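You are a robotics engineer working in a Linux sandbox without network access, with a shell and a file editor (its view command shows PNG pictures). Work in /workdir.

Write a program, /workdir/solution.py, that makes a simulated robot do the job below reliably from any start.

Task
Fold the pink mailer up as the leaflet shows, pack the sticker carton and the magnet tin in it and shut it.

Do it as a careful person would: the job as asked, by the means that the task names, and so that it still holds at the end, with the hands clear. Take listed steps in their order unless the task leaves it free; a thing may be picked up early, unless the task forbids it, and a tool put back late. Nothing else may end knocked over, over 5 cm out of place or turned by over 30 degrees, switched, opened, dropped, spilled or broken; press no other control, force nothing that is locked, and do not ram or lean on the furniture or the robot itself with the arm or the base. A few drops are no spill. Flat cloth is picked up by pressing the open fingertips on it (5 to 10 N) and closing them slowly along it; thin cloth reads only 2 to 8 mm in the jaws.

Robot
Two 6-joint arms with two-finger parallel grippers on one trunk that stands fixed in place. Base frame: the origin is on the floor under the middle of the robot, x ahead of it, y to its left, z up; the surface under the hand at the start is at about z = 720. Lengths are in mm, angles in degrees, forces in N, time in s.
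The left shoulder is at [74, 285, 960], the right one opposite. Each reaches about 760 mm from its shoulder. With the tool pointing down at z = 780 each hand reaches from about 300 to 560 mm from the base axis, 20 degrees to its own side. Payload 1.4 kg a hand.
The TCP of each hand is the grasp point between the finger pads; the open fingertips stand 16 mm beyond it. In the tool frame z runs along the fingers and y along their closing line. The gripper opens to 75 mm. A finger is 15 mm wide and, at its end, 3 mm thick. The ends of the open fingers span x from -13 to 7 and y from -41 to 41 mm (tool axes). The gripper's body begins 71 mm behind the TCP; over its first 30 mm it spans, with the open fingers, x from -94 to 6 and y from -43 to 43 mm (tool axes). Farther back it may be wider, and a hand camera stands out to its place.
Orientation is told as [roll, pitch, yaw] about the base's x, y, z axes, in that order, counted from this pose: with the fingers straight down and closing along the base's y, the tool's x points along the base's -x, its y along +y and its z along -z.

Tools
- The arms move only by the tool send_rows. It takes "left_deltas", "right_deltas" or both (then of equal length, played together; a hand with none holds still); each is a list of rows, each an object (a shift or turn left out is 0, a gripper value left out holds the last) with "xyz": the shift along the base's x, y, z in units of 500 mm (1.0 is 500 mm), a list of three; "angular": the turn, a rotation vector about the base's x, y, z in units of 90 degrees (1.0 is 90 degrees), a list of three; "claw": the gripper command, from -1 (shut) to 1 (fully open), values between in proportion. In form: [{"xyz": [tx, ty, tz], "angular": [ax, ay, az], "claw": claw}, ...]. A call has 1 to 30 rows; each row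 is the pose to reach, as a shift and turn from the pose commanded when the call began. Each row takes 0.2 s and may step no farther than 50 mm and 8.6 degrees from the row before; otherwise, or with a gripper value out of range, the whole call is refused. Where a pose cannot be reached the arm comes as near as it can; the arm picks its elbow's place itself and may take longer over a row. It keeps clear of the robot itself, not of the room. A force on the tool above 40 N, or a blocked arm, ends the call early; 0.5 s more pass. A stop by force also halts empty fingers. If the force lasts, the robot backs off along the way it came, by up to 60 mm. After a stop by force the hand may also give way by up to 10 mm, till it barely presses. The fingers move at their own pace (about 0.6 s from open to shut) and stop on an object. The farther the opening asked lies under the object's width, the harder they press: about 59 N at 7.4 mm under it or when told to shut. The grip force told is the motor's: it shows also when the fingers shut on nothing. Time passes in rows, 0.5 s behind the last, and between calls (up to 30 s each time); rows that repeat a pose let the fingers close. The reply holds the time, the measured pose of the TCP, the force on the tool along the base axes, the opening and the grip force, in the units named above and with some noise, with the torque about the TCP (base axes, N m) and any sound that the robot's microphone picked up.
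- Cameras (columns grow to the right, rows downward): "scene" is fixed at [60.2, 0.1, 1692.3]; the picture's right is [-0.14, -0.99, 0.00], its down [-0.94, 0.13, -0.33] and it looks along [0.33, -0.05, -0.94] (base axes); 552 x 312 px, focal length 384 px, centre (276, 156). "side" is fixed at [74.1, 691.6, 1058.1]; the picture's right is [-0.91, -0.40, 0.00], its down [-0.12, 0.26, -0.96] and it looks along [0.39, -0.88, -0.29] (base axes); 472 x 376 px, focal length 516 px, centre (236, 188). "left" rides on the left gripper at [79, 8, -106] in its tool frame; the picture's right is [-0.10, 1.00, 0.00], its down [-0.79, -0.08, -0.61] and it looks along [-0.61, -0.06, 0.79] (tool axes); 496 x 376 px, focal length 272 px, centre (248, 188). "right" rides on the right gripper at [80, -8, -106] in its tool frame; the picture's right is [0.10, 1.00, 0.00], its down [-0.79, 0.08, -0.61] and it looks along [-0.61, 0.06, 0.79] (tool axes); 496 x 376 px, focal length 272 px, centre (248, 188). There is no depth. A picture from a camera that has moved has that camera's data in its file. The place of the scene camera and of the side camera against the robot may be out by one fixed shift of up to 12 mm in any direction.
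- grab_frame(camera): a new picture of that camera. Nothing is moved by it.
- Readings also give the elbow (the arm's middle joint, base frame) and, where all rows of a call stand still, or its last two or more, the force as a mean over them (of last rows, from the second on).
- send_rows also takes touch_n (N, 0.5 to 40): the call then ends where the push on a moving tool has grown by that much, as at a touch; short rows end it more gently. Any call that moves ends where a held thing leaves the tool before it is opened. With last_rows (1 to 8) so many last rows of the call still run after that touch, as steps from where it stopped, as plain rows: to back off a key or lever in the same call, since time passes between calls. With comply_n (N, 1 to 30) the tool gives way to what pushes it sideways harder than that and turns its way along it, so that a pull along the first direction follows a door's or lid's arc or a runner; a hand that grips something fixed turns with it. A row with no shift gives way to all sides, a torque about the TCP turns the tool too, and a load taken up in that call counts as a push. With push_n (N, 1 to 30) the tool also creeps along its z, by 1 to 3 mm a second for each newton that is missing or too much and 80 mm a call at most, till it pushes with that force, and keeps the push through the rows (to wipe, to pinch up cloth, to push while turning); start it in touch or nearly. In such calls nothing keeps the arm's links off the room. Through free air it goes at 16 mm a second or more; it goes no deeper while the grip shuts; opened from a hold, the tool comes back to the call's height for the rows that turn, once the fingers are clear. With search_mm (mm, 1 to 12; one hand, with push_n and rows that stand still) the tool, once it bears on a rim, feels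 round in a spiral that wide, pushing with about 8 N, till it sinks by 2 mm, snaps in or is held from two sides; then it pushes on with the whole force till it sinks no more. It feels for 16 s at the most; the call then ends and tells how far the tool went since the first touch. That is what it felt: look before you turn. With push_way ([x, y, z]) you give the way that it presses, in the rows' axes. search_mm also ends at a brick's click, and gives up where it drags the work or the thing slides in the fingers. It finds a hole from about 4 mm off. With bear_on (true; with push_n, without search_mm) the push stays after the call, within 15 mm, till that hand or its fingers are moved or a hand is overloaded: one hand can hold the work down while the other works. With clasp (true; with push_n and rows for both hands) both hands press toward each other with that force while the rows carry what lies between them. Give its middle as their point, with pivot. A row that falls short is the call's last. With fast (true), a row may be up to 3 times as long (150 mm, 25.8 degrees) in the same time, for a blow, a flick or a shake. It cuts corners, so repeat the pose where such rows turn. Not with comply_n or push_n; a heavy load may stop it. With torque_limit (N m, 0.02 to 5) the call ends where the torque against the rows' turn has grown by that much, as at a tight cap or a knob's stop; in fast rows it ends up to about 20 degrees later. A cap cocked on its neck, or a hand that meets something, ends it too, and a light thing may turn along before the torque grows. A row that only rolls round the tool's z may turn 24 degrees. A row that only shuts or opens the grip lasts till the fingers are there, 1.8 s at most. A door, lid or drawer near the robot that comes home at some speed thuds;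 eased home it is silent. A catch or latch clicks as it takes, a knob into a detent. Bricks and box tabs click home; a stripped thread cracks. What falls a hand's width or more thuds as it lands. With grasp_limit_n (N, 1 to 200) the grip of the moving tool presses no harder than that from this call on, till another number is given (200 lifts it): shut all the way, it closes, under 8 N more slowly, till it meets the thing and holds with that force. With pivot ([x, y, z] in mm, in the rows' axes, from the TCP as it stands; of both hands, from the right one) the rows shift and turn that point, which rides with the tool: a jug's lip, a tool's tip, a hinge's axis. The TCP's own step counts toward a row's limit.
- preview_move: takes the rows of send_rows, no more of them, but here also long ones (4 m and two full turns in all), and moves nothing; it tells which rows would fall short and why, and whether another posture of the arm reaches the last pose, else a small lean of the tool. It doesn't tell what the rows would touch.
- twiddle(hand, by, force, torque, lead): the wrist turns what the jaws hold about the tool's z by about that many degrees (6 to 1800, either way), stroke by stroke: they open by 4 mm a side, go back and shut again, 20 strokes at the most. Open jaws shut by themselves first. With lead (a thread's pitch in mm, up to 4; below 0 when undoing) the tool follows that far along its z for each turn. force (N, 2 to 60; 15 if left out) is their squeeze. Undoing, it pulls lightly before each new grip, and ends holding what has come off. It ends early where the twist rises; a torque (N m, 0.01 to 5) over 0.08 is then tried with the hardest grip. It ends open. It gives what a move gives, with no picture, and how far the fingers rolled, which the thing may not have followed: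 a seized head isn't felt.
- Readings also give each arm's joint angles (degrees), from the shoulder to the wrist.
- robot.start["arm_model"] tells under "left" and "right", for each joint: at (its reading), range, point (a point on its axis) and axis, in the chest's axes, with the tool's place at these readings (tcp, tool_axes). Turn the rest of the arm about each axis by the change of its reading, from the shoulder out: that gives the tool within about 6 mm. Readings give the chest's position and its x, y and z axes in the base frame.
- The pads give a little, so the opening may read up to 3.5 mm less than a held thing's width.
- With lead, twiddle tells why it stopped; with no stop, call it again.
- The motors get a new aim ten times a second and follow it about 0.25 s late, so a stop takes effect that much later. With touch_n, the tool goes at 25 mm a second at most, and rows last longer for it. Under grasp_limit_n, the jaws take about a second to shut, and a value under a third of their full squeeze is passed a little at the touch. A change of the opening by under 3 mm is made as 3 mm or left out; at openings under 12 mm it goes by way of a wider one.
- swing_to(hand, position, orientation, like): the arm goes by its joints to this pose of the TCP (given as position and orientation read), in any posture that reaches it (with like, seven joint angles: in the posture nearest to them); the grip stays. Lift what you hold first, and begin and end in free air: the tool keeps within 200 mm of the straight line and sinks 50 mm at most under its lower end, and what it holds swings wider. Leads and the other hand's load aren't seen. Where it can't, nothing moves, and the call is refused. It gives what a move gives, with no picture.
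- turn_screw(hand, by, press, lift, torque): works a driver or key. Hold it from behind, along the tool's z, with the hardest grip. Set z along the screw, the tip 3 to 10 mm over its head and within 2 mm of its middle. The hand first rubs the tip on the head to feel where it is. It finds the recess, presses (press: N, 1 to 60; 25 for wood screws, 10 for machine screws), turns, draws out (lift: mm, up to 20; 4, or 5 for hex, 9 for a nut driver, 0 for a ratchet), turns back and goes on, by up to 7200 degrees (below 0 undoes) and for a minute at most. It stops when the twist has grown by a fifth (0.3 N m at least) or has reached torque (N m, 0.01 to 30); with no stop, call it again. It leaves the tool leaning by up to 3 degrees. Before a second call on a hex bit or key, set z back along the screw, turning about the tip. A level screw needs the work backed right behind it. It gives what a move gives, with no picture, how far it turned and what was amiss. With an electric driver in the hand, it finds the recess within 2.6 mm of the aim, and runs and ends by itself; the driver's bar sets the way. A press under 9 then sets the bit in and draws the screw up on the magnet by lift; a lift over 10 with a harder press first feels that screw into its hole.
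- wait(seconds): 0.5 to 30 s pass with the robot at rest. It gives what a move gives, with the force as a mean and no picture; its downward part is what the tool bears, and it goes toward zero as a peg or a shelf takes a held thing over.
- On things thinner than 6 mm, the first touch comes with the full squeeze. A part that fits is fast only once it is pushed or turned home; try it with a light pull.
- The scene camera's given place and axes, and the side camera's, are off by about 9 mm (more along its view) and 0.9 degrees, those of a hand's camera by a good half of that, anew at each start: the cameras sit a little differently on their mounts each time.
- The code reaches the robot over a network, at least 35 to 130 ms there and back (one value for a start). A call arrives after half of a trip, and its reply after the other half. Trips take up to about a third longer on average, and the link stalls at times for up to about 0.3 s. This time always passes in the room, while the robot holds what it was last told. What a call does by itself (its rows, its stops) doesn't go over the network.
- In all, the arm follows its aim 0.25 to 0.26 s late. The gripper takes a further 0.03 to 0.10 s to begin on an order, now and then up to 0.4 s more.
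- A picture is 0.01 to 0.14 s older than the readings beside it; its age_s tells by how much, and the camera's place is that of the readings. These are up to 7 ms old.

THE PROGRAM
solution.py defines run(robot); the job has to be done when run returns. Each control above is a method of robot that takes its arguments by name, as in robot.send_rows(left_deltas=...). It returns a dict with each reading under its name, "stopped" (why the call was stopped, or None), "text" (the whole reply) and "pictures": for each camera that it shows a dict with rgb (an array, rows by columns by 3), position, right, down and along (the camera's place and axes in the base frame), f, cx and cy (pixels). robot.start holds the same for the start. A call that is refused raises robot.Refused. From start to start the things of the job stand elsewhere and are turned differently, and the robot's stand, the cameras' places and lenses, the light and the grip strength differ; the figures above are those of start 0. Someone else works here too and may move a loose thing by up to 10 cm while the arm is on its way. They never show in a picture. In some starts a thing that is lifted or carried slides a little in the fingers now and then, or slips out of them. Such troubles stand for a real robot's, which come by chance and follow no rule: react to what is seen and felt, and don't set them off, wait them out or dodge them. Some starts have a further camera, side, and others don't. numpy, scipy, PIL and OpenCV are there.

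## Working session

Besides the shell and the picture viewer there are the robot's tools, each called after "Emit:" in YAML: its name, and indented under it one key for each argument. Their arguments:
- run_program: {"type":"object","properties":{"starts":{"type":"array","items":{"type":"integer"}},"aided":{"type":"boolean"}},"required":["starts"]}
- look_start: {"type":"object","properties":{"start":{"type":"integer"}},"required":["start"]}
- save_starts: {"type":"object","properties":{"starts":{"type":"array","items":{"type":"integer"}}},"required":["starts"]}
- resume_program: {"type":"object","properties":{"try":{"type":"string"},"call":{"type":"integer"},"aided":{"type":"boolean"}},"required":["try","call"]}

Start 0 reads:
time_s: 0.0
left_position: [273.0, 31.7, 934.1]
left_orientation: [-0.1, -0.6, -0.1]
left_ft_force: [0.6, -1.6, -0.5]
left_torque: [-0.02, 0.01, 0.01]
left_width: 75.0
left_grip_force: 0.0
left_joint angles: [46.4, 22.0, 0.0, 88.5, 69.0, 90.3, 46.3]
left_elbow: [142.0, 213.9, 1205.1]
right_position: [299.7, -251.8, 1028.0]
right_orientation: [0.3, 1.0, 0.0]
right_ft_force: [0.7, 0.9, 0.3]
right_torque: [0.01, 0.01, 0.02]
right_width: 75.0
right_grip_force: 0.1
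right_joint angles: [9.4, 5.1, 0.0, 88.5, 87.3, 89.6, 9.4]
right_elbow: [102.8, -293.0, 1223.0]
chest position: [0.1, 0.2, 960.1]
chest axes: [[1.0, -0.0002, 0.0], [0.0002, 1.0, 0.0], [0.0, 0.0, 1.0]]
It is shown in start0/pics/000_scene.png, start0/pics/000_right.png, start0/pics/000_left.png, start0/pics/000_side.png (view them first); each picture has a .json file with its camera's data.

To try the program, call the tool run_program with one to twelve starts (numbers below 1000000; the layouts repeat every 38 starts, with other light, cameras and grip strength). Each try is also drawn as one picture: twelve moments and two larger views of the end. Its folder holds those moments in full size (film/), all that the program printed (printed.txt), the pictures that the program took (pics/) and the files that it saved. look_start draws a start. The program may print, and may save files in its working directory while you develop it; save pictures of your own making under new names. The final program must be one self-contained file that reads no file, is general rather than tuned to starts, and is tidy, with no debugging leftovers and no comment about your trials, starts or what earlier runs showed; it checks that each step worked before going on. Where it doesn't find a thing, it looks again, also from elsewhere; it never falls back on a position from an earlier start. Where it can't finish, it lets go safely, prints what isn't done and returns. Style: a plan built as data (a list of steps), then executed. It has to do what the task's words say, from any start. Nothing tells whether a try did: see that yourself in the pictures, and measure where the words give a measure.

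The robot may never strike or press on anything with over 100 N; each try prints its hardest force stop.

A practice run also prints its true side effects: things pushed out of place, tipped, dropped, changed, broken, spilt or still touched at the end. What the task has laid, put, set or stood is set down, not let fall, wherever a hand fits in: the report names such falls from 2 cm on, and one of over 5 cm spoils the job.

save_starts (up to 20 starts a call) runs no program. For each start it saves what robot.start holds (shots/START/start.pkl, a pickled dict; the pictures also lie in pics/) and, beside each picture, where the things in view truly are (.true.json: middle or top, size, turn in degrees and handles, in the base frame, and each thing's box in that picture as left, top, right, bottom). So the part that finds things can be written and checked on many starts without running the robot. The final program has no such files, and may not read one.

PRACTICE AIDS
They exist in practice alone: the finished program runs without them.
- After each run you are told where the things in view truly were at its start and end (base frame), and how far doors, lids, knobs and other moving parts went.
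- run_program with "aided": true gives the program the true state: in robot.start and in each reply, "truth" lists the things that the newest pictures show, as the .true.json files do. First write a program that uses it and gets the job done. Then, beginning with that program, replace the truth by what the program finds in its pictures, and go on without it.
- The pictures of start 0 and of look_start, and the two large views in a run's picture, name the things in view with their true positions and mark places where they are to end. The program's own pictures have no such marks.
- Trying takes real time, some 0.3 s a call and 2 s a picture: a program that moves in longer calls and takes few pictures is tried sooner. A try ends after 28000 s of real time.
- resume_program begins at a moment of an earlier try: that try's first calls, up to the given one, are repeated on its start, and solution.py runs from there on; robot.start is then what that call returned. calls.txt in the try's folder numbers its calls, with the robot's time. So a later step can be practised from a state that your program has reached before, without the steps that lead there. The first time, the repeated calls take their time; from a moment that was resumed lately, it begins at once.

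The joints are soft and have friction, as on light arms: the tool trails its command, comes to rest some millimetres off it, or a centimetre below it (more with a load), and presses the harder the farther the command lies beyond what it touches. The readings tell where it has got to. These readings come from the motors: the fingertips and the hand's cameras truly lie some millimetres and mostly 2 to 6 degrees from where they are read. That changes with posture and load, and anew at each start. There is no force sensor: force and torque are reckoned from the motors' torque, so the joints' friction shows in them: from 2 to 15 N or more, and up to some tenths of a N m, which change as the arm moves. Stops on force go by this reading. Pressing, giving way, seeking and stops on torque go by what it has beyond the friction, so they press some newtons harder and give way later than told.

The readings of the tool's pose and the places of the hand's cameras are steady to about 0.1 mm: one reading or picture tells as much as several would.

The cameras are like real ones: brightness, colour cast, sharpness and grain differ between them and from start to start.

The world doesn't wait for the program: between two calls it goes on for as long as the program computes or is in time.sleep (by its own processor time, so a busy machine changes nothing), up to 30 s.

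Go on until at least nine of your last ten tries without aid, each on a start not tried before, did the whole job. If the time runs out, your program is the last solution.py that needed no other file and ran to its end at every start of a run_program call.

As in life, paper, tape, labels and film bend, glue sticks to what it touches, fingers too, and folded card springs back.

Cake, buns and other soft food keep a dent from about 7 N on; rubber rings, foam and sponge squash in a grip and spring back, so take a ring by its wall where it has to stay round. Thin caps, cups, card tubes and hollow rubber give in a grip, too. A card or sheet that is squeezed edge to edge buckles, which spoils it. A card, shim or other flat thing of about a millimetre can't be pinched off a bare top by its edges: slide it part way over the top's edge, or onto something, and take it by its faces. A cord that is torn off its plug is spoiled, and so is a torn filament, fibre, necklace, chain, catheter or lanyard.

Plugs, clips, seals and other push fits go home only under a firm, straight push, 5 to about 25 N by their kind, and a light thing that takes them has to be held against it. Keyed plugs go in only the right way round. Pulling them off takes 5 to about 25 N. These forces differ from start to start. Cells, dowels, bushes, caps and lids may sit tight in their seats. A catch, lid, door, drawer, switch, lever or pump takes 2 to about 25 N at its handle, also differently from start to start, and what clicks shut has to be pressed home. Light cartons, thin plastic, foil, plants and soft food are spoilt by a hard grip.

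```bash
cd /workdir; ls -laR . | head -50; cat start0/pics/*.json; nproc; free -g; python3 --version
```

```text
.:
total 16
drwxr-xr-x  4 agent agent 4096 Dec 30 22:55 .
drwxr-xr-x 22 root  root  4096 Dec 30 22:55 ..
drwxr-xr-x  2 agent agent 4096 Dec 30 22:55 pics
drwxr-xr-x  3 agent agent 4096 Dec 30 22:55 start0

./pics:
total 8
drwxr-xr-x 2 agent agent 4096 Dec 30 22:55 .
drwxr-xr-x 4 agent agent 4096 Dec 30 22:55 ..

./start0:
total 12
drwxr-xr-x 3 agent agent 4096 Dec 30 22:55 .
drwxr-xr-x 4 agent agent 4096 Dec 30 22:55 ..
drwxr-xr-x 2 agent agent 4096 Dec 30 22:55 pics

./start0/pics:
total 1156
drwxr-xr-x 2 agent agent   4096 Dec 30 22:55 .
drwxr-xr-x 3 agent agent   4096 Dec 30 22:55 ..
-rw-r--r-- 1 agent agent    196 Jan  1  1970 000_left.json
-rw-r--r-- 1 agent agent 252232 Jan  1  1970 000_left.png
-rw-r--r-- 1 agent agent    197 Jan  1  1970 000_right.json
-rw-r--r-- 1 agent agent 302650 Jan  1  1970 000_right.png
-rw-r--r-- 1 agent agent    194 Jan  1  1970 000_scene.json
-rw-r--r-- 1 agent agent 293215 Jan  1  1970 000_scene.png
-rw-r--r-- 1 agent agent    195 Jan  1  1970 000_side.json
-rw-r--r-- 1 agent agent 305665 Jan  1  1970 000_side.png
{"position": [192.8, 40.2, 1039.8], "right": [0.0992, 0.9951, -0.0018], "down": [0.7803, -0.0767, 0.6208], "along": [0.6176, -0.0631, -0.784], "f": 272.2, "cx": 248.0, "cy": 188.0, "age_s": 0.033}{"position": [221.2, -260.5, 1135.3], "right": [-0.0968, 0.9953, 0.0052], "down": [0.7968, 0.0743, 0.5996], "along": [0.5963, 0.0622, -0.8003], "f": 272.2, "cx": 248.0, "cy": 188.0, "age_s": 0.042}{"position": [60.2, 0.1, 1692.3], "right": [-0.1385, -0.9904, 0.0], "down": [-0.9353, 0.1308, -0.3287], "along": [0.3255, -0.0455, -0.9444], "f": 384.4, "cx": 276.0, "cy": 156.0, "age_s": 0.062}{"position": [74.1, 691.6, 1058.1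], "right": [-0.9145, -0.4046, 0.0], "down": [-0.1164, 0.2631, -0.9577], "along": [0.3875, -0.8759, -0.2877], "f": 516.5, "cx": 236.0, "cy": 188.0, "age_s": 0.08}2
               total        used        free      shared  buff/cache   available
Mem:               3           0           3           0           0           3
Swap:              0           0           0
Python 3.13.15
```

View /workdir/start0/pics/000_scene.png

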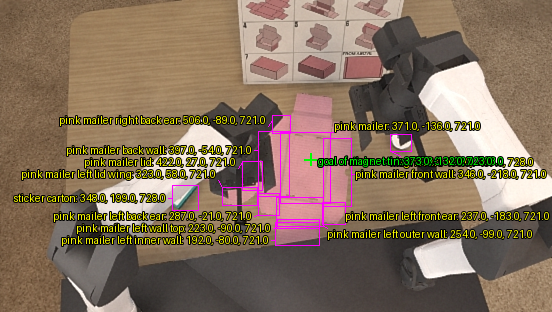

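View /workdir/start0/pics/000_right.png

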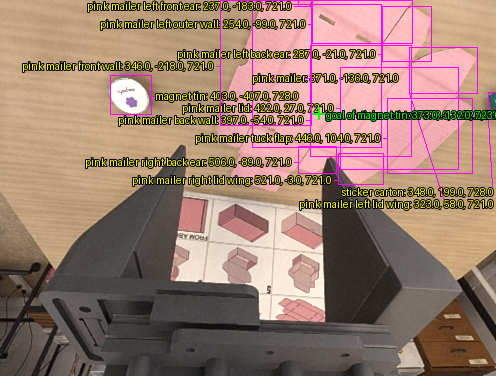

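View /workdir/start0/pics/000_left.png

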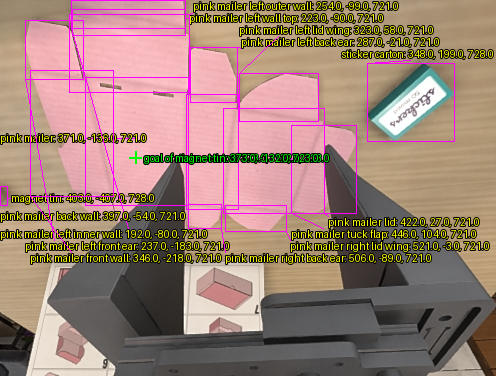

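View /workdir/start0/pics/000_side.png

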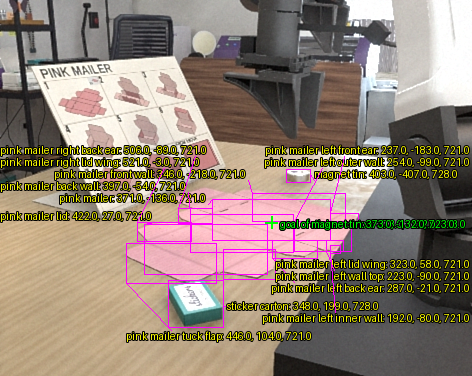

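Emit:
save_starts:
  starts: [0,1,2,3,4,5,6,7,8,9,10,11,12,13,14,15,16,17,18,19]

```text
shots/0: start.pkl, pics/000_scene.true.json, pics/000_right.true.json, pics/000_left.true.json, pics/000_side.true.json
shots/1: start.pkl, pics/000_scene.true.json, pics/000_right.true.json, pics/000_left.true.json, pics/000_side.true.json
shots/2: start.pkl, pics/000_scene.true.json, pics/000_right.true.json, pics/000_left.true.json, pics/000_side.true.json
shots/3: start.pkl, pics/000_scene.true.json, pics/000_right.true.json, pics/000_left.true.json, pics/000_side.true.json
shots/4: start.pkl, pics/000_scene.true.json, pics/000_right.true.json, pics/000_left.true.json, pics/000_side.true.json
shots/5: start.pkl, pics/000_scene.true.json, pics/000_right.true.json, pics/000_left.true.json, pics/000_side.true.json
shots/6: start.pkl, pics/000_scene.true.json, pics/000_right.true.json, pics/000_left.true.json, pics/000_side.true.json
shots/7: start.pkl, pics/000_scene.true.json, pics/000_right.true.json, pics/000_left.true.json, pics/000_side.true.json
shots/8: start.pkl, pics/000_scene.true.json, pics/000_right.true.json, pics/000_left.true.json, pics/000_side.true.json
shots/9: start.pkl, pics/000_scene.true.json, pics/000_right.true.json, pics/000_left.true.json, pics/000_side.true.json
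shots/10: start.pkl, pics/000_scene.true.json, pics/000_right.true.json, pics/000_left.true.json, pics/000_side.true.json
shots/11: start.pkl, pics/000_scene.true.json, pics/000_right.true.json, pics/000_left.true.json, pics/000_side.true.json
shots/12: start.pkl, pics/000_scene.true.json, pics/000_right.true.json, pics/000_left.true.json, pics/000_side.true.json
shots/13: start.pkl, pics/000_scene.true.json, pics/000_right.true.json, pics/000_left.true.json, pics/000_side.true.json
shots/14: start.pkl, pics/000_scene.true.json, pics/000_right.true.json, pics/000_left.true.json, pics/000_side.true.json
shots/15: start.pkl, pics/000_scene.true.json, pics/000_right.true.json, pics/000_left.true.json, pics/000_side.true.json
shots/16: start.pkl, pics/000_scene.true.json, pics/000_right.true.json, pics/000_left.true.json, pics/000_side.true.json
shots/17: start.pkl, pics/000_scene.true.json, pics/000_right.true.json, pics/000_left.true.json, pics/000_side.true.json
shots/18: start.pkl, pics/000_scene.true.json, pics/000_right.true.json, pics/000_left.true.json, pics/000_side.true.json
shots/19: start.pkl, pics/000_scene.true.json, pics/000_right.true.json, pics/000_left.true.json, pics/000_side.true.json
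```

Emit:
save_starts:
  starts: [20,21,22,23,24,25,26,27,28,29,30,31,32,33,34,35,36,37]

```text
shots/20: start.pkl, pics/000_scene.true.json, pics/000_right.true.json, pics/000_left.true.json, pics/000_side.true.json
shots/21: start.pkl, pics/000_scene.true.json, pics/000_right.true.json, pics/000_left.true.json, pics/000_side.true.json
shots/22: start.pkl, pics/000_scene.true.json, pics/000_right.true.json, pics/000_left.true.json, pics/000_side.true.json
shots/23: start.pkl, pics/000_scene.true.json, pics/000_right.true.json, pics/000_left.true.json, pics/000_side.true.json
shots/24: start.pkl, pics/000_scene.true.json, pics/000_right.true.json, pics/000_left.true.json, pics/000_side.true.json
shots/25: start.pkl, pics/000_scene.true.json, pics/000_right.true.json, pics/000_left.true.json, pics/000_side.true.json
shots/26: start.pkl, pics/000_scene.true.json, pics/000_right.true.json, pics/000_left.true.json, pics/000_side.true.json
shots/27: start.pkl, pics/000_scene.true.json, pics/000_right.true.json, pics/000_left.true.json, pics/000_side.true.json
shots/28: start.pkl, pics/000_scene.true.json, pics/000_right.true.json, pics/000_left.true.json, pics/000_side.true.json
shots/29: start.pkl, pics/000_scene.true.json, pics/000_right.true.json, pics/000_left.true.json, pics/000_side.true.json
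shots/30: start.pkl, pics/000_scene.true.json, pics/000_right.true.json, pics/000_left.true.json, pics/000_side.true.json
shots/31: start.pkl, pics/000_scene.true.json, pics/000_right.true.json, pics/000_left.true.json, pics/000_side.true.json
shots/32: start.pkl, pics/000_scene.true.json, pics/000_right.true.json, pics/000_left.true.json, pics/000_side.true.json
shots/33: start.pkl, pics/000_scene.true.json, pics/000_right.true.json, pics/000_left.true.json, pics/000_side.true.json
shots/34: start.pkl, pics/000_scene.true.json, pics/000_right.true.json, pics/000_left.true.json, pics/000_side.true.json
shots/35: start.pkl, pics/000_scene.true.json, pics/000_right.true.json, pics/000_left.true.json, pics/000_side.true.json
shots/36: start.pkl, pics/000_scene.true.json, pics/000_right.true.json, pics/000_left.true.json, pics/000_side.true.json
shots/37: start.pkl, pics/000_scene.true.json, pics/000_right.true.json, pics/000_left.true.json, pics/000_side.true.json
```

```bash
cd /workdir; ls shots/0 shots/0/pics; cat shots/0/pics/000_scene.true.json; echo; python3 -c "
import pickle
d=pickle.load(open('shots/0/start.pkl','rb'))
for k,v in d.items():
    if k!='pictures': print(k,':',v)
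for k,v in d['pictures'].items():
    print(k,{a:(b if a!='rgb' else b.shape) for a,b in v.items()})
"; pip list 2>/dev/null
```

```text
shots/0:
pics
start.pkl

shots/0/pics:
000_left.json
000_left.png
000_left.true.json
000_right.json
000_right.png
000_right.true.json
000_scene.json
000_scene.png
000_scene.true.json
000_side.json
000_side.png
000_side.true.json
{"time_s": 0.0, "things": [{"name": "pink mailer", "centre": [371.0, -136.0, 721.0], "size": [186.0, 113.0, 3.0], "yaw": -17.0, "tilt": 0, "foot_top_z": [720.0, 723.0], "box": [280, 132, 330, 203]}, {"name": "sticker carton", "centre": [348.0, 199.0, 728.0], "size": [75.0, 48.0, 17.0], "yaw": -45.0, "tilt": 0, "foot_top_z": [720.0, 737.0], "box": [172, 185, 198, 210]}, {"name": "pink mailer inside", "top": [373.0, -132.0, 723.0], "size": [142.0, 86.0], "yaw": -17.0}, {"name": "magnet tin", "centre": [403.0, -407.0, 728.0], "size": [54.0, 54.0, 17.0], "yaw": -75.0, "tilt": 0, "foot_top_z": [720.0, 737.0], "box": [390, 134, 411, 151]}, {"name": "pink mailer left back ear", "centre": [287.0, -21.0, 721.0], "handles": [[267.0, -19.0, 721.0]], "moves": "turns", "axis": [0.3, 0.95, 0.0], "pivot": [311.0, -27.0, 721.0], "now": 0.0, "shut_open": [90.0, 0.0], "box": [258, 193, 279, 215]}, {"name": "pink mailer left lid wing", "centre": [323.0, 58.0, 721.0], "handles": [[307.0, 75.0, 721.0]], "moves": "turns", "axis": [0.3, 0.95, 0.0], "pivot": [343.0, 49.0, 721.0], "now": 0.0, "shut_open": [90.0, 0.0], "box": [222, 187, 257, 205]}, {"name": "pink mailer left wall top", "centre": [223.0, -90.0, 721.0], "moves": "turns", "axis": [0.3, 0.95, 0.0], "pivot": [226.0, -91.0, 721.0], "now": -0.0, "shut_open": [90.0, 0.0], "box": [277, 219, 319, 228]}, {"name": "pink mailer left outer wall", "centre": [254.0, -99.0, 721.0], "moves":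 "turns", "axis": [0.3, 0.95, 0.0], "pivot": [282.0, -108.0, 721.0], "now": -0.0, "shut_open": [90.0, 0.0], "box": [276, 197, 323, 226]}, {"name": "pink mailer left inner wall", "centre": [192.0, -80.0, 721.0], "handles": [[171.0, -74.0, 721.0]], "moves": "turns", "axis": [0.3, 0.95, 0.0], "pivot": [219.0, -89.0, 721.0], "now": -0.0, "shut_open": [90.0, 0.0], "box": [275, 222, 319, 245]}, {"name": "pink mailer back wall", "centre": [397.0, -54.0, 721.0], "moves": "turns", "axis": [0.95, -0.3, 0.0], "pivot": [388.0, -82.0, 721.0], "now": -0.0, "shut_open": [90.0, 0.0], "box": [258, 131, 289, 196]}, {"name": "pink mailer lid", "centre": [422.0, 27.0, 721.0], "moves": "turns", "axis": [0.95, -0.3, 0.0], "pivot": [406.0, -26.0, 721.0], "now": -0.0, "shut_open": [90.0, 0.0], "box": [242, 161, 262, 190]}, {"name": "pink mailer tuck flap", "centre": [446.0, 104.0, 721.0], "handles": [[452.0, 121.0, 721.0]], "moves": "turns", "axis": [0.95, -0.3, 0.0], "pivot": [438.0, 79.0, 721.0], "now": 0.0, "shut_open": [90.0, 0.0]}, {"name": "pink mailer left front ear", "centre": [237.0, -183.0, 721.0], "handles": [[219.0, -173.0, 721.0]], "moves": "turns", "axis": [0.3, 0.95, 0.0], "pivot": [260.0, -192.0, 721.0], "now": -0.0, "shut_open": [90.0, 0.0], "box": [322, 202, 345, 224]}, {"name": "pink mailer front wall", "centre": [346.0, -218.0, 721.0], "moves": "turns", "axis": [-0.95, 0.3, 0.0], "pivot": [355.0, -190.0, 721.0], "now": 0.0, "shut_open": [90.0, 0.0], "box": [323, 138, 351, 206]}, {"name": "pink mailer right lid wing", "centre": [521.0, -3.0, 721.0], "handles": [[544.0, 2.0, 721.0]], "moves": "turns", "axis": [-0.3, -0.95, 0.0], "pivot": [500.0, 1.0, 721.0], "now": 0.0, "shut_open": [90.0, 0.0]}, {"name": "pink mailer right back ear", "centre": [506.0, -89.0, 721.0], "handles":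 [[524.0, -99.0, 721.0]], "moves": "turns", "axis": [-0.3, -0.95, 0.0], "pivot": [483.0, -80.0, 721.0], "now": 0.0, "shut_open": [90.0, 0.0], "box": [272, 115, 290, 133]}]}
stopped : None
text : time_s: 0.0
left_position: [273.0, 31.7, 934.1]
left_orientation: [-0.1, -0.6, -0.1]
left_ft_force: [0.6, -1.6, -0.5]
left_torque: [-0.02, 0.01, 0.01]
left_width: 75.0
left_grip_force: 0.0
left_joint angles: [46.4, 22.0, 0.0, 88.5, 69.0, 90.3, 46.3]
left_elbow: [142.0, 213.9, 1205.1]
right_position: [299.7, -251.8, 1028.0]
right_orientation: [0.3, 1.0, 0.0]
right_ft_force: [0.7, 0.9, 0.3]
right_torque: [0.01, 0.01, 0.02]
right_width: 75.0
right_grip_force: 0.1
right_joint angles: [9.4, 5.1, 0.0, 88.5, 87.3, 89.6, 9.4]
right_elbow: [102.8, -293.0, 1223.0]
chest position: [0.1, 0.2, 960.1]
chest axes: [[1.0, -0.0002, 0.0], [0.0002, 1.0, 0.0], [0.0, 0.0, 1.0]]
time_s : 0.0
left_position : [273.0, 31.7, 934.1]
left_orientation : [-0.1, -0.6, -0.1]
left_ft_force : [0.6, -1.6, -0.5]
left_torque : [-0.02, 0.01, 0.01]
left_width : 75.0
left_grip_force : 0.0
left_joint angles : [46.4, 22.0, 0.0, 88.5, 69.0, 90.3, 46.3]
left_elbow : [142.0, 213.9, 1205.1]
right_position : [299.7, -251.8, 1028.0]
right_orientation : [0.3, 1.0, 0.0]
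right_ft_force : [0.7, 0.9, 0.3]
right_torque : [0.01, 0.01, 0.02]
right_width : 75.0
right_grip_force : 0.1
right_joint angles : [9.4, 5.1, 0.0, 88.5, 87.3, 89.6, 9.4]
right_elbow : [102.8, -293.0, 1223.0]
chest position : [0.1, 0.2, 960.1]
chest axes : [[1.0, -0.0002, 0.0], [0.0002, 1.0, 0.0], [0.0, 0.0, 1.0]]
arm_model : {'left': {'at': [46.41, 22.03, 0.0, 88.55, 68.97, 90.34, 46.33], 'range': [[-148.0, 173.0], [-88.0, 118.0], [0.0, 0.0], [2.0, 175.0], [-88.0, 88.0], [2.0, 178.0], [-118.0, 118.0]], 'point': [[60.0, 300.0, -40.9], [73.8, 285.5, 0.0], [73.8, 285.5, 0.0], [142.0, 213.8, 244.7], [314.7, 32.4, 214.8], [342.4, 3.4, 141.1], [315.5, 31.9, 105.5]], 'axis': [[0.0, 0.0, -1.0], [0.7243, 0.6895, 0.0], [0.0, 0.0, 0.0], [0.7243, 0.6895, 0.0], [0.7243, 0.6895, 0.0], [0.6895, -0.7243, 0.008], [-0.0098, 0.0018, 1.0]], 'slides': [False, False, False, False, False, False, False], 'tcp': [272.8, 31.7, -25.9], 'tool_axes': [[-1.0, 0.0014, -0.0098], [0.0014, 1.0, -0.0018], [0.0098, -0.0018, -1.0]]}, 'right': {'at': [9.41, 5.07, 0.0, 88.51, 87.34, 89.58, 9.42], 'range': [[-148.0, 173.0], [-88.0, 118.0], [0.0, 0.0], [2.0, 175.0], [-88.0, 88.0], [2.0, 178.0], [-118.0, 118.0]], 'point': [[60.0, -300.0, -40.9], [79.7, -296.7, 0.0], [79.7, -296.7, 0.0], [102.8, -292.9, 263.0], [347.7, -252.3, 307.5], [385.5, -246.1, 232.9], [345.9, -252.4, 198.2]], 'axis': [[0.0, 0.0, 1.0], [-0.1635, 0.9866, 0.0], [0.0, 0.0, 0.0], [-0.1635, 0.9866, 0.0], [-0.1635, 0.9866, 0.0], [-0.9864, -0.1634, 0.0162], [-0.0172, 0.0047, -0.9998]], 'slides': [False, False, False, False, False, False, False], 'tcp': [299.7, -251.7, 68.0], 'tool_axes': [[-0.9999, 0.0002, 0.0172], [0.0003, 1.0, 0.0047], [-0.0172, 0.0047, -0.9998]]}}
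scene {'position': array([6.0200e+01, 1.0000e-01, 1.6923e+03]), 'right': array([-0.1385, -0.9904,  0.    ]), 'down': array([-0.9353,  0.1308, -0.3287]), 'along': array([ 0.3255, -0.0455, -0.9444]), 'f': 384.4, 'cx': 276.0, 'cy': 156.0, 'age_s': 0.062, 'rgb': (312, 552, 3)}
right {'position': array([ 221.2, -260.5, 1135.3]), 'right': array([-0.0968,  0.9953,  0.0052]), 'down': array([0.7968, 0.0743, 0.5996]), 'along': array([ 0.5963,  0.0622, -0.8003]), 'f': 272.2, 'cx': 248.0, 'cy': 188.0, 'age_s': 0.042, 'rgb': (376, 496, 3)}
left {'position': array([ 192.8,   40.2, 1039.8]), 'right': array([ 0.0992,  0.9951, -0.0018]), 'down': array([ 0.7803, -0.0767,  0.6208]), 'along': array([ 0.6176, -0.0631, -0.784 ]), 'f': 272.2, 'cx': 248.0, 'cy': 188.0, 'age_s': 0.033, 'rgb': (376, 496, 3)}
side {'position': array([  74.1,  691.6, 1058.1]), 'right': array([-0.9145, -0.4046,  0.    ]), 'down': array([-0.1164,  0.2631, -0.9577]), 'along': array([ 0.3875, -0.8759, -0.2877]), 'f': 516.5, 'cx': 236.0, 'cy': 188.0, 'age_s': 0.08, 'rgb': (376, 472, 3)}
```

```bash
cd /workdir; mkdir -p v; python3 -c "
import pickle,cv2,numpy as np
d=pickle.load(open('shots/0/start.pkl','rb'))
for k,v in d['pictures'].items():
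    im=cv2.resize(v['rgb'][:,:,::-1],None,fx=3,fy=3,interpolation=cv2.INTER_CUBIC)
    cv2.imwrite(f'v/s0_{k}.png',im)
"; python3 -c "
import numpy, scipy, cv2, PIL; print(numpy.__version__, scipy.__version__, cv2.__version__)
import importlib
for m in ['matplotlib','mujoco','skimage','sklearn','torch','numba']:
    try: importlib.import_module(m); print(m,'yes')
    except Exception as e: print(m,'no')
"; which gcc g++
```

```text
2.3.5 1.16.1 4.12.0
matplotlib no
mujoco yes
skimage no
sklearn no
torch no
numba nowhich: no gcc in (/usr/local/sbin:/usr/local/bin:/usr/sbin:/usr/bin:/sbin:/bin)
which: no g++ in (/usr/local/sbin:/usr/local/bin:/usr/sbin:/usr/bin:/sbin:/bin)
```

View /workdir/v/s0_scene.png

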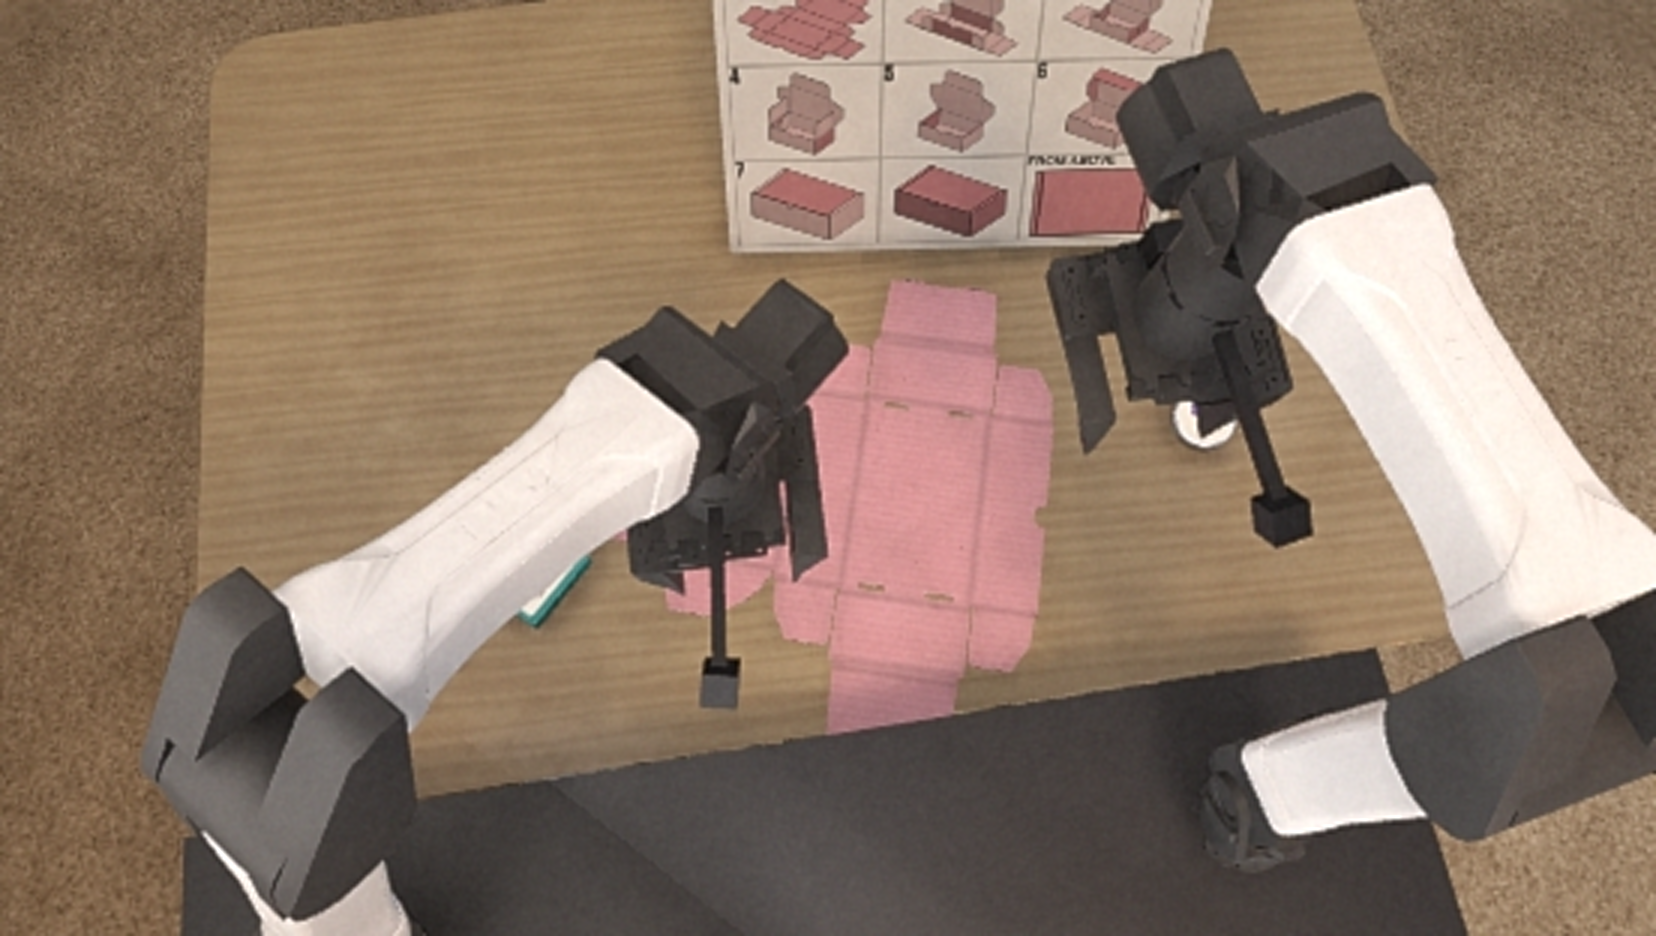

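View /workdir/v/s0_side.png

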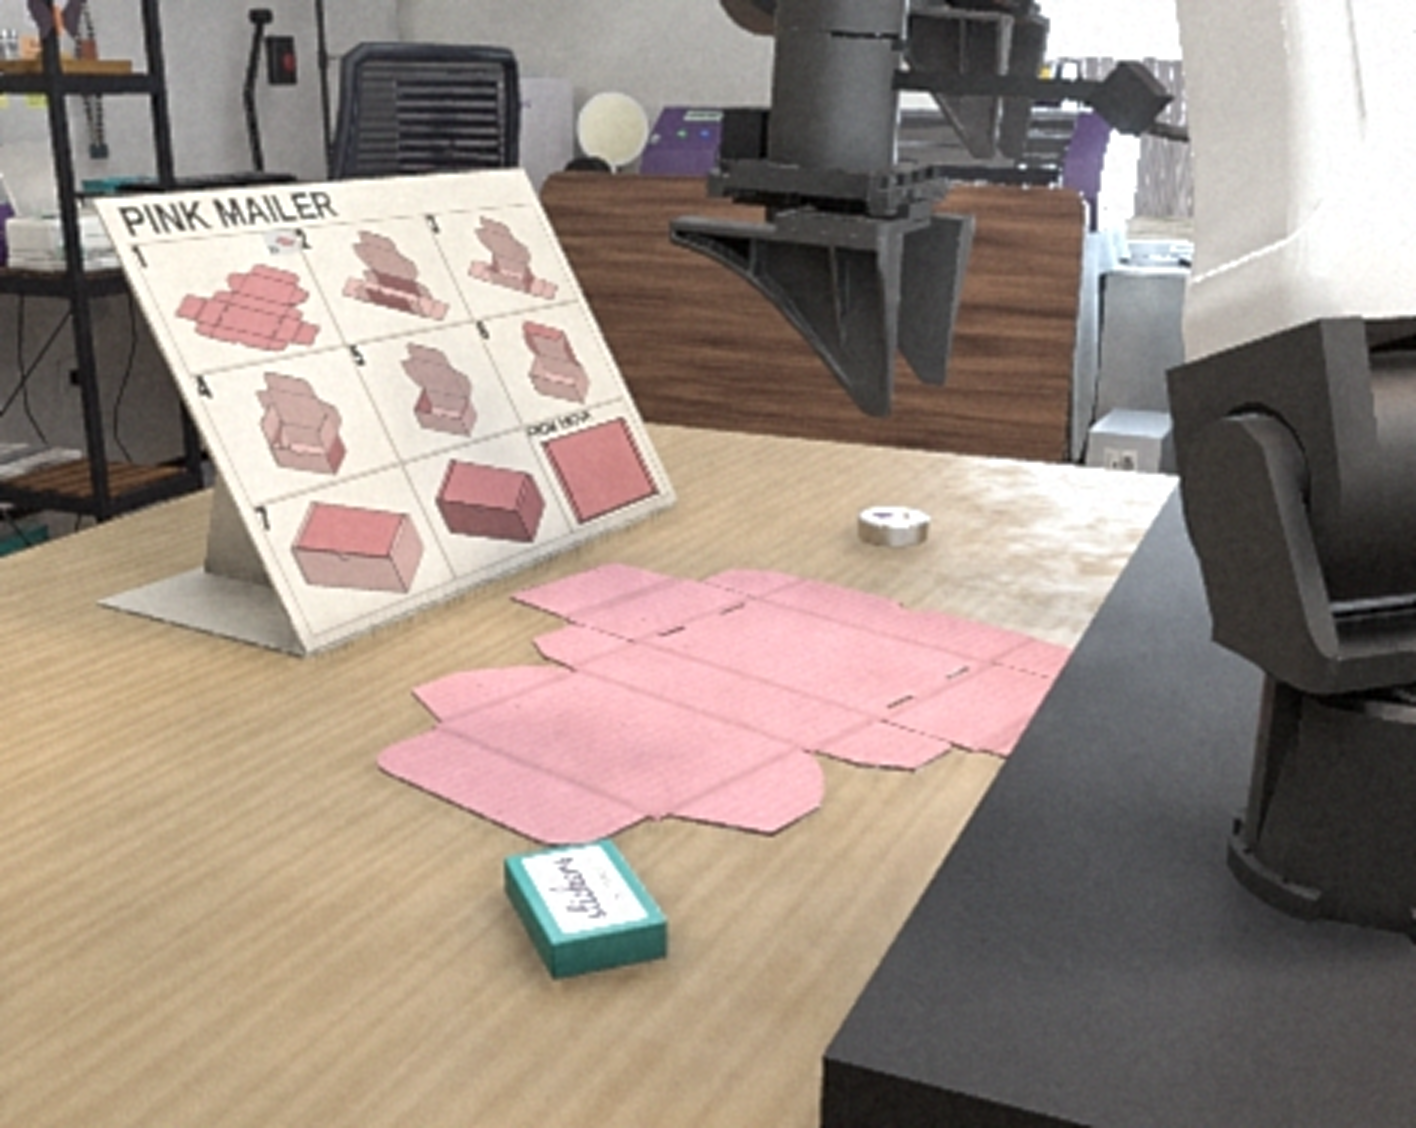

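```bash
cd /workdir; cat > dev_tab.py <<'E'
import json,pickle,numpy as np,cv2,glob
for s in range(38):
    T={}
    for f in glob.glob(f'shots/{s}/pics/*.true.json'):
        for t in json.load(open(f))['things']: T[t['name']]=t
    d=pickle.load(open(f'shots/{s}/start.pkl','rb'))
    m=T['pink mailer'];c=T.get('sticker carton');n=T.get('magnet tin')
    print(s,m['centre'],m['size'],m['yaw'],'|',c and (c['centre'],c['size'],c['yaw']),'|',n and (n['centre'],n['size']),'|',T['pink mailer inside']['size'], len(T), list(d['pictures']), d['chest position'])
print(sorted(T))
ims=[]
for s in range(38):
    d=pickle.load(open(f'shots/{s}/start.pkl','rb'))
    im=d['pictures']['scene']['rgb'][:,:,::-1].copy()
    im=cv2.resize(im,(552,312))
    cv2.putText(im,str(s),(5,25),0,0.8,(0,255,255),2)
    ims.append(im)
while len(ims)%12: ims.append(np.zeros_like(ims[0]))
for k in range(0,len(ims),12):
    cv2.imwrite(f'v/all{k//12}.png',np.vstack([np.hstack(ims[k+3*r:k+3*r+3]) for r in range(4)]))
E
python3 dev_tab.py
```

```text
0 [371.0, -136.0, 721.0] [186.0, 113.0, 3.0] -17.0 | ([348.0, 199.0, 728.0], [75.0, 48.0, 17.0], -45.0) | ([403.0, -407.0, 728.0], [54.0, 54.0, 17.0]) | [142.0, 86.0] 16 ['scene', 'right', 'left', 'side'] [0.1, 0.2, 960.1]
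1 [293.0, -98.0, 721.0] [186.0, 113.0, 3.0] -81.0 | ([384.0, 206.0, 728.0], [75.0, 48.0, 17.0], -19.0) | ([385.0, -393.0, 728.0], [54.0, 54.0, 17.0]) | [142.0, 86.0] 16 ['scene', 'right', 'left', 'side'] [-0.1, -0.2, 960.1]
2 [404.0, -142.0, 721.0] [186.0, 113.0, 3.0] -93.0 | ([511.0, 222.0, 728.0], [75.0, 48.0, 17.0], 3.0) | ([519.0, -375.0, 728.0], [54.0, 54.0, 17.0]) | [142.0, 86.0] 8 ['scene', 'right', 'left', 'side'] [0.0, -0.3, 960.0]
3 [448.0, 67.0, 721.0] [186.0, 113.0, 3.0] -108.0 | ([552.0, 317.0, 728.0], [75.0, 48.0, 17.0], 92.0) | ([526.0, -316.0, 728.0], [54.0, 54.0, 17.0]) | [142.0, 86.0] 7 ['scene', 'right', 'left', 'side'] [0.1, -0.1, 960.0]
4 [465.0, -100.0, 721.0] [186.0, 113.0, 3.0] -89.0 | ([568.0, 277.0, 728.0], [75.0, 48.0, 17.0], 136.0) | ([574.0, -318.0, 728.0], [54.0, 54.0, 17.0]) | [142.0, 86.0] 8 ['scene', 'right', 'left', 'side'] [0.2, -0.1, 959.9]
5 [362.0, -28.0, 721.0] [186.0, 113.0, 3.0] -56.0 | ([366.0, 275.0, 728.0], [75.0, 48.0, 17.0], 169.0) | ([394.0, -364.0, 728.0], [54.0, 54.0, 17.0]) | [142.0, 86.0] 16 ['scene', 'right', 'left', 'side'] [-0.0, 0.2, 960.0]
6 [359.0, 61.0, 721.0] [186.0, 113.0, 3.0] -115.0 | ([367.0, 347.0, 728.0], [75.0, 48.0, 17.0], -99.0) | ([448.0, -279.0, 728.0], [54.0, 54.0, 17.0]) | [142.0, 86.0] 16 ['scene', 'right', 'left', 'side'] [-0.0, 0.0, 959.9]
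7 [372.0, 89.0, 721.0] [186.0, 113.0, 3.0] -128.0 | ([451.0, 390.0, 728.0], [75.0, 48.0, 17.0], -57.0) | ([467.0, -251.0, 728.0], [54.0, 54.0, 17.0]) | [142.0, 86.0] 5 ['scene', 'right', 'left', 'side'] [0.2, -0.0, 960.1]
8 [316.0, -126.0, 721.0] [186.0, 113.0, 3.0] -56.0 | ([311.0, 150.0, 728.0], [75.0, 48.0, 17.0], -3.0) | ([348.0, -439.0, 728.0], [54.0, 54.0, 17.0]) | [142.0, 86.0] 16 ['scene', 'right', 'left', 'side'] [0.0, 0.1, 959.9]
9 [396.0, -15.0, 721.0] [186.0, 113.0, 3.0] -117.0 | ([353.0, 318.0, 728.0], [75.0, 48.0, 17.0], -138.0) | ([423.0, -267.0, 728.0], [54.0, 54.0, 17.0]) | [142.0, 86.0] 16 ['scene', 'right', 'left', 'side'] [0.1, 0.1, 959.8]
10 [448.0, -149.0, 721.0] [186.0, 113.0, 3.0] -99.0 | ([526.0, 188.0, 728.0], [75.0, 48.0, 17.0], -135.0) | ([517.0, -401.0, 728.0], [54.0, 54.0, 17.0]) | [142.0, 86.0] 8 ['scene', 'right', 'left', 'side'] [0.0, -0.1, 960.0]
11 [332.0, 65.0, 721.0] [186.0, 113.0, 3.0] 176.0 | ([350.0, 332.0, 728.0], [75.0, 48.0, 17.0], -59.0) | ([339.0, -304.0, 728.0], [54.0, 54.0, 17.0]) | [142.0, 86.0] 16 ['scene', 'right', 'left', 'side'] [-0.1, -0.0, 960.0]
12 [402.0, -155.0, 721.0] [186.0, 113.0, 3.0] -159.0 | ([423.0, 110.0, 728.0], [75.0, 48.0, 17.0], 94.0) | ([431.0, -500.0, 728.0], [54.0, 54.0, 17.0]) | [142.0, 86.0] 16 ['scene', 'right', 'left', 'side'] [0.0, -0.1, 959.8]
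13 [293.0, -42.0, 721.0] [186.0, 113.0, 3.0] -68.0 | ([366.0, 340.0, 728.0], [75.0, 48.0, 17.0], 18.0) | ([387.0, -345.0, 728.0], [54.0, 54.0, 17.0]) | [142.0, 86.0] 10 ['scene', 'right', 'left', 'side'] [-0.1, -0.0, 960.0]
14 [455.0, -87.0, 721.0] [186.0, 113.0, 3.0] -104.0 | ([520.0, 342.0, 728.0], [75.0, 48.0, 17.0], -38.0) | ([567.0, -306.0, 728.0], [54.0, 54.0, 17.0]) | [142.0, 86.0] 16 ['scene', 'right', 'left', 'side'] [-0.1, 0.2, 960.0]
15 [444.0, 112.0, 721.0] [186.0, 113.0, 3.0] -121.0 | ([401.0, 353.0, 728.0], [75.0, 48.0, 17.0], -145.0) | ([483.0, -218.0, 728.0], [54.0, 54.0, 17.0]) | [142.0, 86.0] 16 ['scene', 'right', 'left', 'side'] [0.0, -0.0, 960.0]
16 [382.0, 79.0, 721.0] [186.0, 113.0, 3.0] -129.0 | ([449.0, 383.0, 728.0], [75.0, 48.0, 17.0], 168.0) | ([425.0, -301.0, 728.0], [54.0, 54.0, 17.0]) | [142.0, 86.0] 16 ['scene', 'right', 'left', 'side'] [-0.0, 0.1, 960.1]
17 [470.0, -65.0, 721.0] [186.0, 113.0, 3.0] -115.0 | ([463.0, 220.0, 728.0], [75.0, 48.0, 17.0], -125.0) | ([546.0, -406.0, 728.0], [54.0, 54.0, 17.0]) | [142.0, 86.0] 16 ['scene', 'right', 'left', 'side'] [-0.2, 0.0, 960.0]
18 [396.0, -197.0, 721.0] [186.0, 113.0, 3.0] -84.0 | ([503.0, 193.0, 728.0], [75.0, 48.0, 17.0], 121.0) | ([531.0, -442.0, 728.0], [54.0, 54.0, 17.0]) | [142.0, 86.0] 9 ['scene', 'right', 'left', 'side'] [0.0, -0.1, 959.9]
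19 [436.0, -38.0, 721.0] [186.0, 113.0, 3.0] -84.0 | ([576.0, 327.0, 728.0], [75.0, 48.0, 17.0], -65.0) | ([585.0, -243.0, 728.0], [54.0, 54.0, 17.0]) | [142.0, 86.0] 16 ['scene', 'right', 'left', 'side'] [-0.0, 0.2, 960.0]
20 [278.0, -112.0, 721.0] [186.0, 113.0, 3.0] -94.0 | ([436.0, 207.0, 728.0], [75.0, 48.0, 17.0], -170.0) | ([373.0, -422.0, 728.0], [54.0, 54.0, 17.0]) | [142.0, 86.0] 16 ['scene', 'right', 'left', 'side'] [0.1, -0.1, 960.0]
21 [448.0, -194.0, 721.0] [186.0, 113.0, 3.0] -107.0 | ([498.0, 158.0, 728.0], [75.0, 48.0, 17.0], -119.0) | ([496.0, -414.0, 728.0], [54.0, 54.0, 17.0]) | [142.0, 86.0] 15 ['scene', 'right', 'left', 'side'] [-0.0, 0.1, 960.0]
22 [427.0, -3.0, 721.0] [186.0, 113.0, 3.0] -49.0 | ([397.0, 290.0, 728.0], [75.0, 48.0, 17.0], -168.0) | ([482.0, -347.0, 728.0], [54.0, 54.0, 17.0]) | [142.0, 86.0] 16 ['scene', 'right', 'left', 'side'] [-0.1, -0.2, 960.1]
23 [336.0, -145.0, 721.0] [186.0, 113.0, 3.0] -94.0 | ([431.0, 171.0, 728.0], [75.0, 48.0, 17.0], -19.0) | ([449.0, -417.0, 728.0], [54.0, 54.0, 17.0]) | [142.0, 86.0] 16 ['scene', 'right', 'left', 'side'] [-0.0, -0.0, 960.1]
24 [320.0, -9.0, 721.0] [186.0, 113.0, 3.0] -87.0 | ([391.0, 304.0, 728.0], [75.0, 48.0, 17.0], 54.0) | ([417.0, -287.0, 728.0], [54.0, 54.0, 17.0]) | [142.0, 86.0] 16 ['scene', 'right', 'left', 'side'] [-0.0, -0.1, 960.1]
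25 [426.0, -136.0, 721.0] [186.0, 113.0, 3.0] -125.0 | ([526.0, 240.0, 728.0], [75.0, 48.0, 17.0], 123.0) | ([519.0, -422.0, 728.0], [54.0, 54.0, 17.0]) | [142.0, 86.0] 10 ['scene', 'right', 'left', 'side'] [0.1, 0.1, 960.1]
26 [468.0, 32.0, 721.0] [186.0, 113.0, 3.0] -127.0 | ([469.0, 354.0, 728.0], [75.0, 48.0, 17.0], -59.0) | ([516.0, -319.0, 728.0], [54.0, 54.0, 17.0]) | [142.0, 86.0] 16 ['scene', 'right', 'left', 'side'] [0.0, -0.1, 960.0]
27 [460.0, -35.0, 721.0] [186.0, 113.0, 3.0] -48.0 | ([495.0, 257.0, 728.0], [75.0, 48.0, 17.0], -29.0) | ([429.0, -382.0, 728.0], [54.0, 54.0, 17.0]) | [142.0, 86.0] 16 ['scene', 'right', 'left', 'side'] [0.1, 0.1, 959.9]
28 [469.0, -82.0, 721.0] [186.0, 113.0, 3.0] 17.0 | ([552.0, 241.0, 728.0], [75.0, 48.0, 17.0], 44.0) | ([490.0, -306.0, 728.0], [54.0, 54.0, 17.0]) | [142.0, 86.0] 7 ['scene', 'right', 'left', 'side'] [-0.1, 0.0, 960.1]
29 [437.0, -25.0, 721.0] [186.0, 113.0, 3.0] -75.0 | ([501.0, 291.0, 728.0], [75.0, 48.0, 17.0], -112.0) | ([549.0, -296.0, 728.0], [54.0, 54.0, 17.0]) | [142.0, 86.0] 9 ['scene', 'right', 'left', 'side'] [-0.1, 0.0, 960.0]
30 [308.0, -44.0, 721.0] [186.0, 113.0, 3.0] -108.0 | ([359.0, 353.0, 728.0], [75.0, 48.0, 17.0], 152.0) | ([350.0, -331.0, 728.0], [54.0, 54.0, 17.0]) | [142.0, 86.0] 16 ['scene', 'right', 'left', 'side'] [-0.0, 0.1, 960.0]
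31 [292.0, -237.0, 721.0] [186.0, 113.0, 3.0] -68.0 | ([407.0, 162.0, 728.0], [75.0, 48.0, 17.0], 159.0) | ([434.0, -470.0, 728.0], [54.0, 54.0, 17.0]) | [142.0, 86.0] 16 ['scene', 'right', 'left', 'side'] [0.1, 0.1, 960.1]
32 [367.0, -36.0, 721.0] [186.0, 113.0, 3.0] -74.0 | ([418.0, 322.0, 728.0], [75.0, 48.0, 17.0], 175.0) | ([410.0, -317.0, 728.0], [54.0, 54.0, 17.0]) | [142.0, 86.0] 16 ['scene', 'right', 'left', 'side'] [-0.2, -0.1, 959.9]
33 [371.0, -144.0, 721.0] [186.0, 113.0, 3.0] 143.0 | ([489.0, 291.0, 728.0], [75.0, 48.0, 17.0], -17.0) | ([488.0, -378.0, 728.0], [54.0, 54.0, 17.0]) | [142.0, 86.0] 16 ['scene', 'right', 'left', 'side'] [-0.2, -0.0, 960.0]
34 [451.0, -116.0, 721.0] [186.0, 113.0, 3.0] -106.0 | ([423.0, 190.0, 728.0], [75.0, 48.0, 17.0], -172.0) | ([469.0, -424.0, 728.0], [54.0, 54.0, 17.0]) | [142.0, 86.0] 16 ['scene', 'right', 'left', 'side'] [0.1, 0.1, 959.9]
35 [472.0, -175.0, 721.0] [186.0, 113.0, 3.0] -5.0 | ([465.0, 243.0, 728.0], [75.0, 48.0, 17.0], -172.0) | ([543.0, -410.0, 728.0], [54.0, 54.0, 17.0]) | [142.0, 86.0] 9 ['scene', 'right', 'left', 'side'] [-0.1, 0.1, 960.2]
36 [430.0, 68.0, 721.0] [186.0, 113.0, 3.0] -174.0 | ([496.0, 350.0, 728.0], [75.0, 48.0, 17.0], 130.0) | ([480.0, -276.0, 728.0], [54.0, 54.0, 17.0]) | [142.0, 86.0] 16 ['scene', 'right', 'left', 'side'] [0.1, -0.1, 959.9]
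37 [408.0, 34.0, 721.0] [186.0, 113.0, 3.0] 128.0 | ([354.0, 339.0, 728.0], [75.0, 48.0, 17.0], -113.0) | ([448.0, -208.0, 728.0], [54.0, 54.0, 17.0]) | [142.0, 86.0] 16 ['scene', 'right', 'left', 'side'] [-0.1, 0.2, 960.0]
['magnet tin', 'pink mailer', 'pink mailer back wall', 'pink mailer front wall', 'pink mailer inside', 'pink mailer left back ear', 'pink mailer left lid wing', 'pink mailer lid', 'pink mailer right back ear', 'pink mailer right front ear', 'pink mailer right inner wall', 'pink mailer right lid wing', 'pink mailer right outer wall', 'pink mailer right wall top', 'pink mailer tuck flap', 'sticker carton']
```

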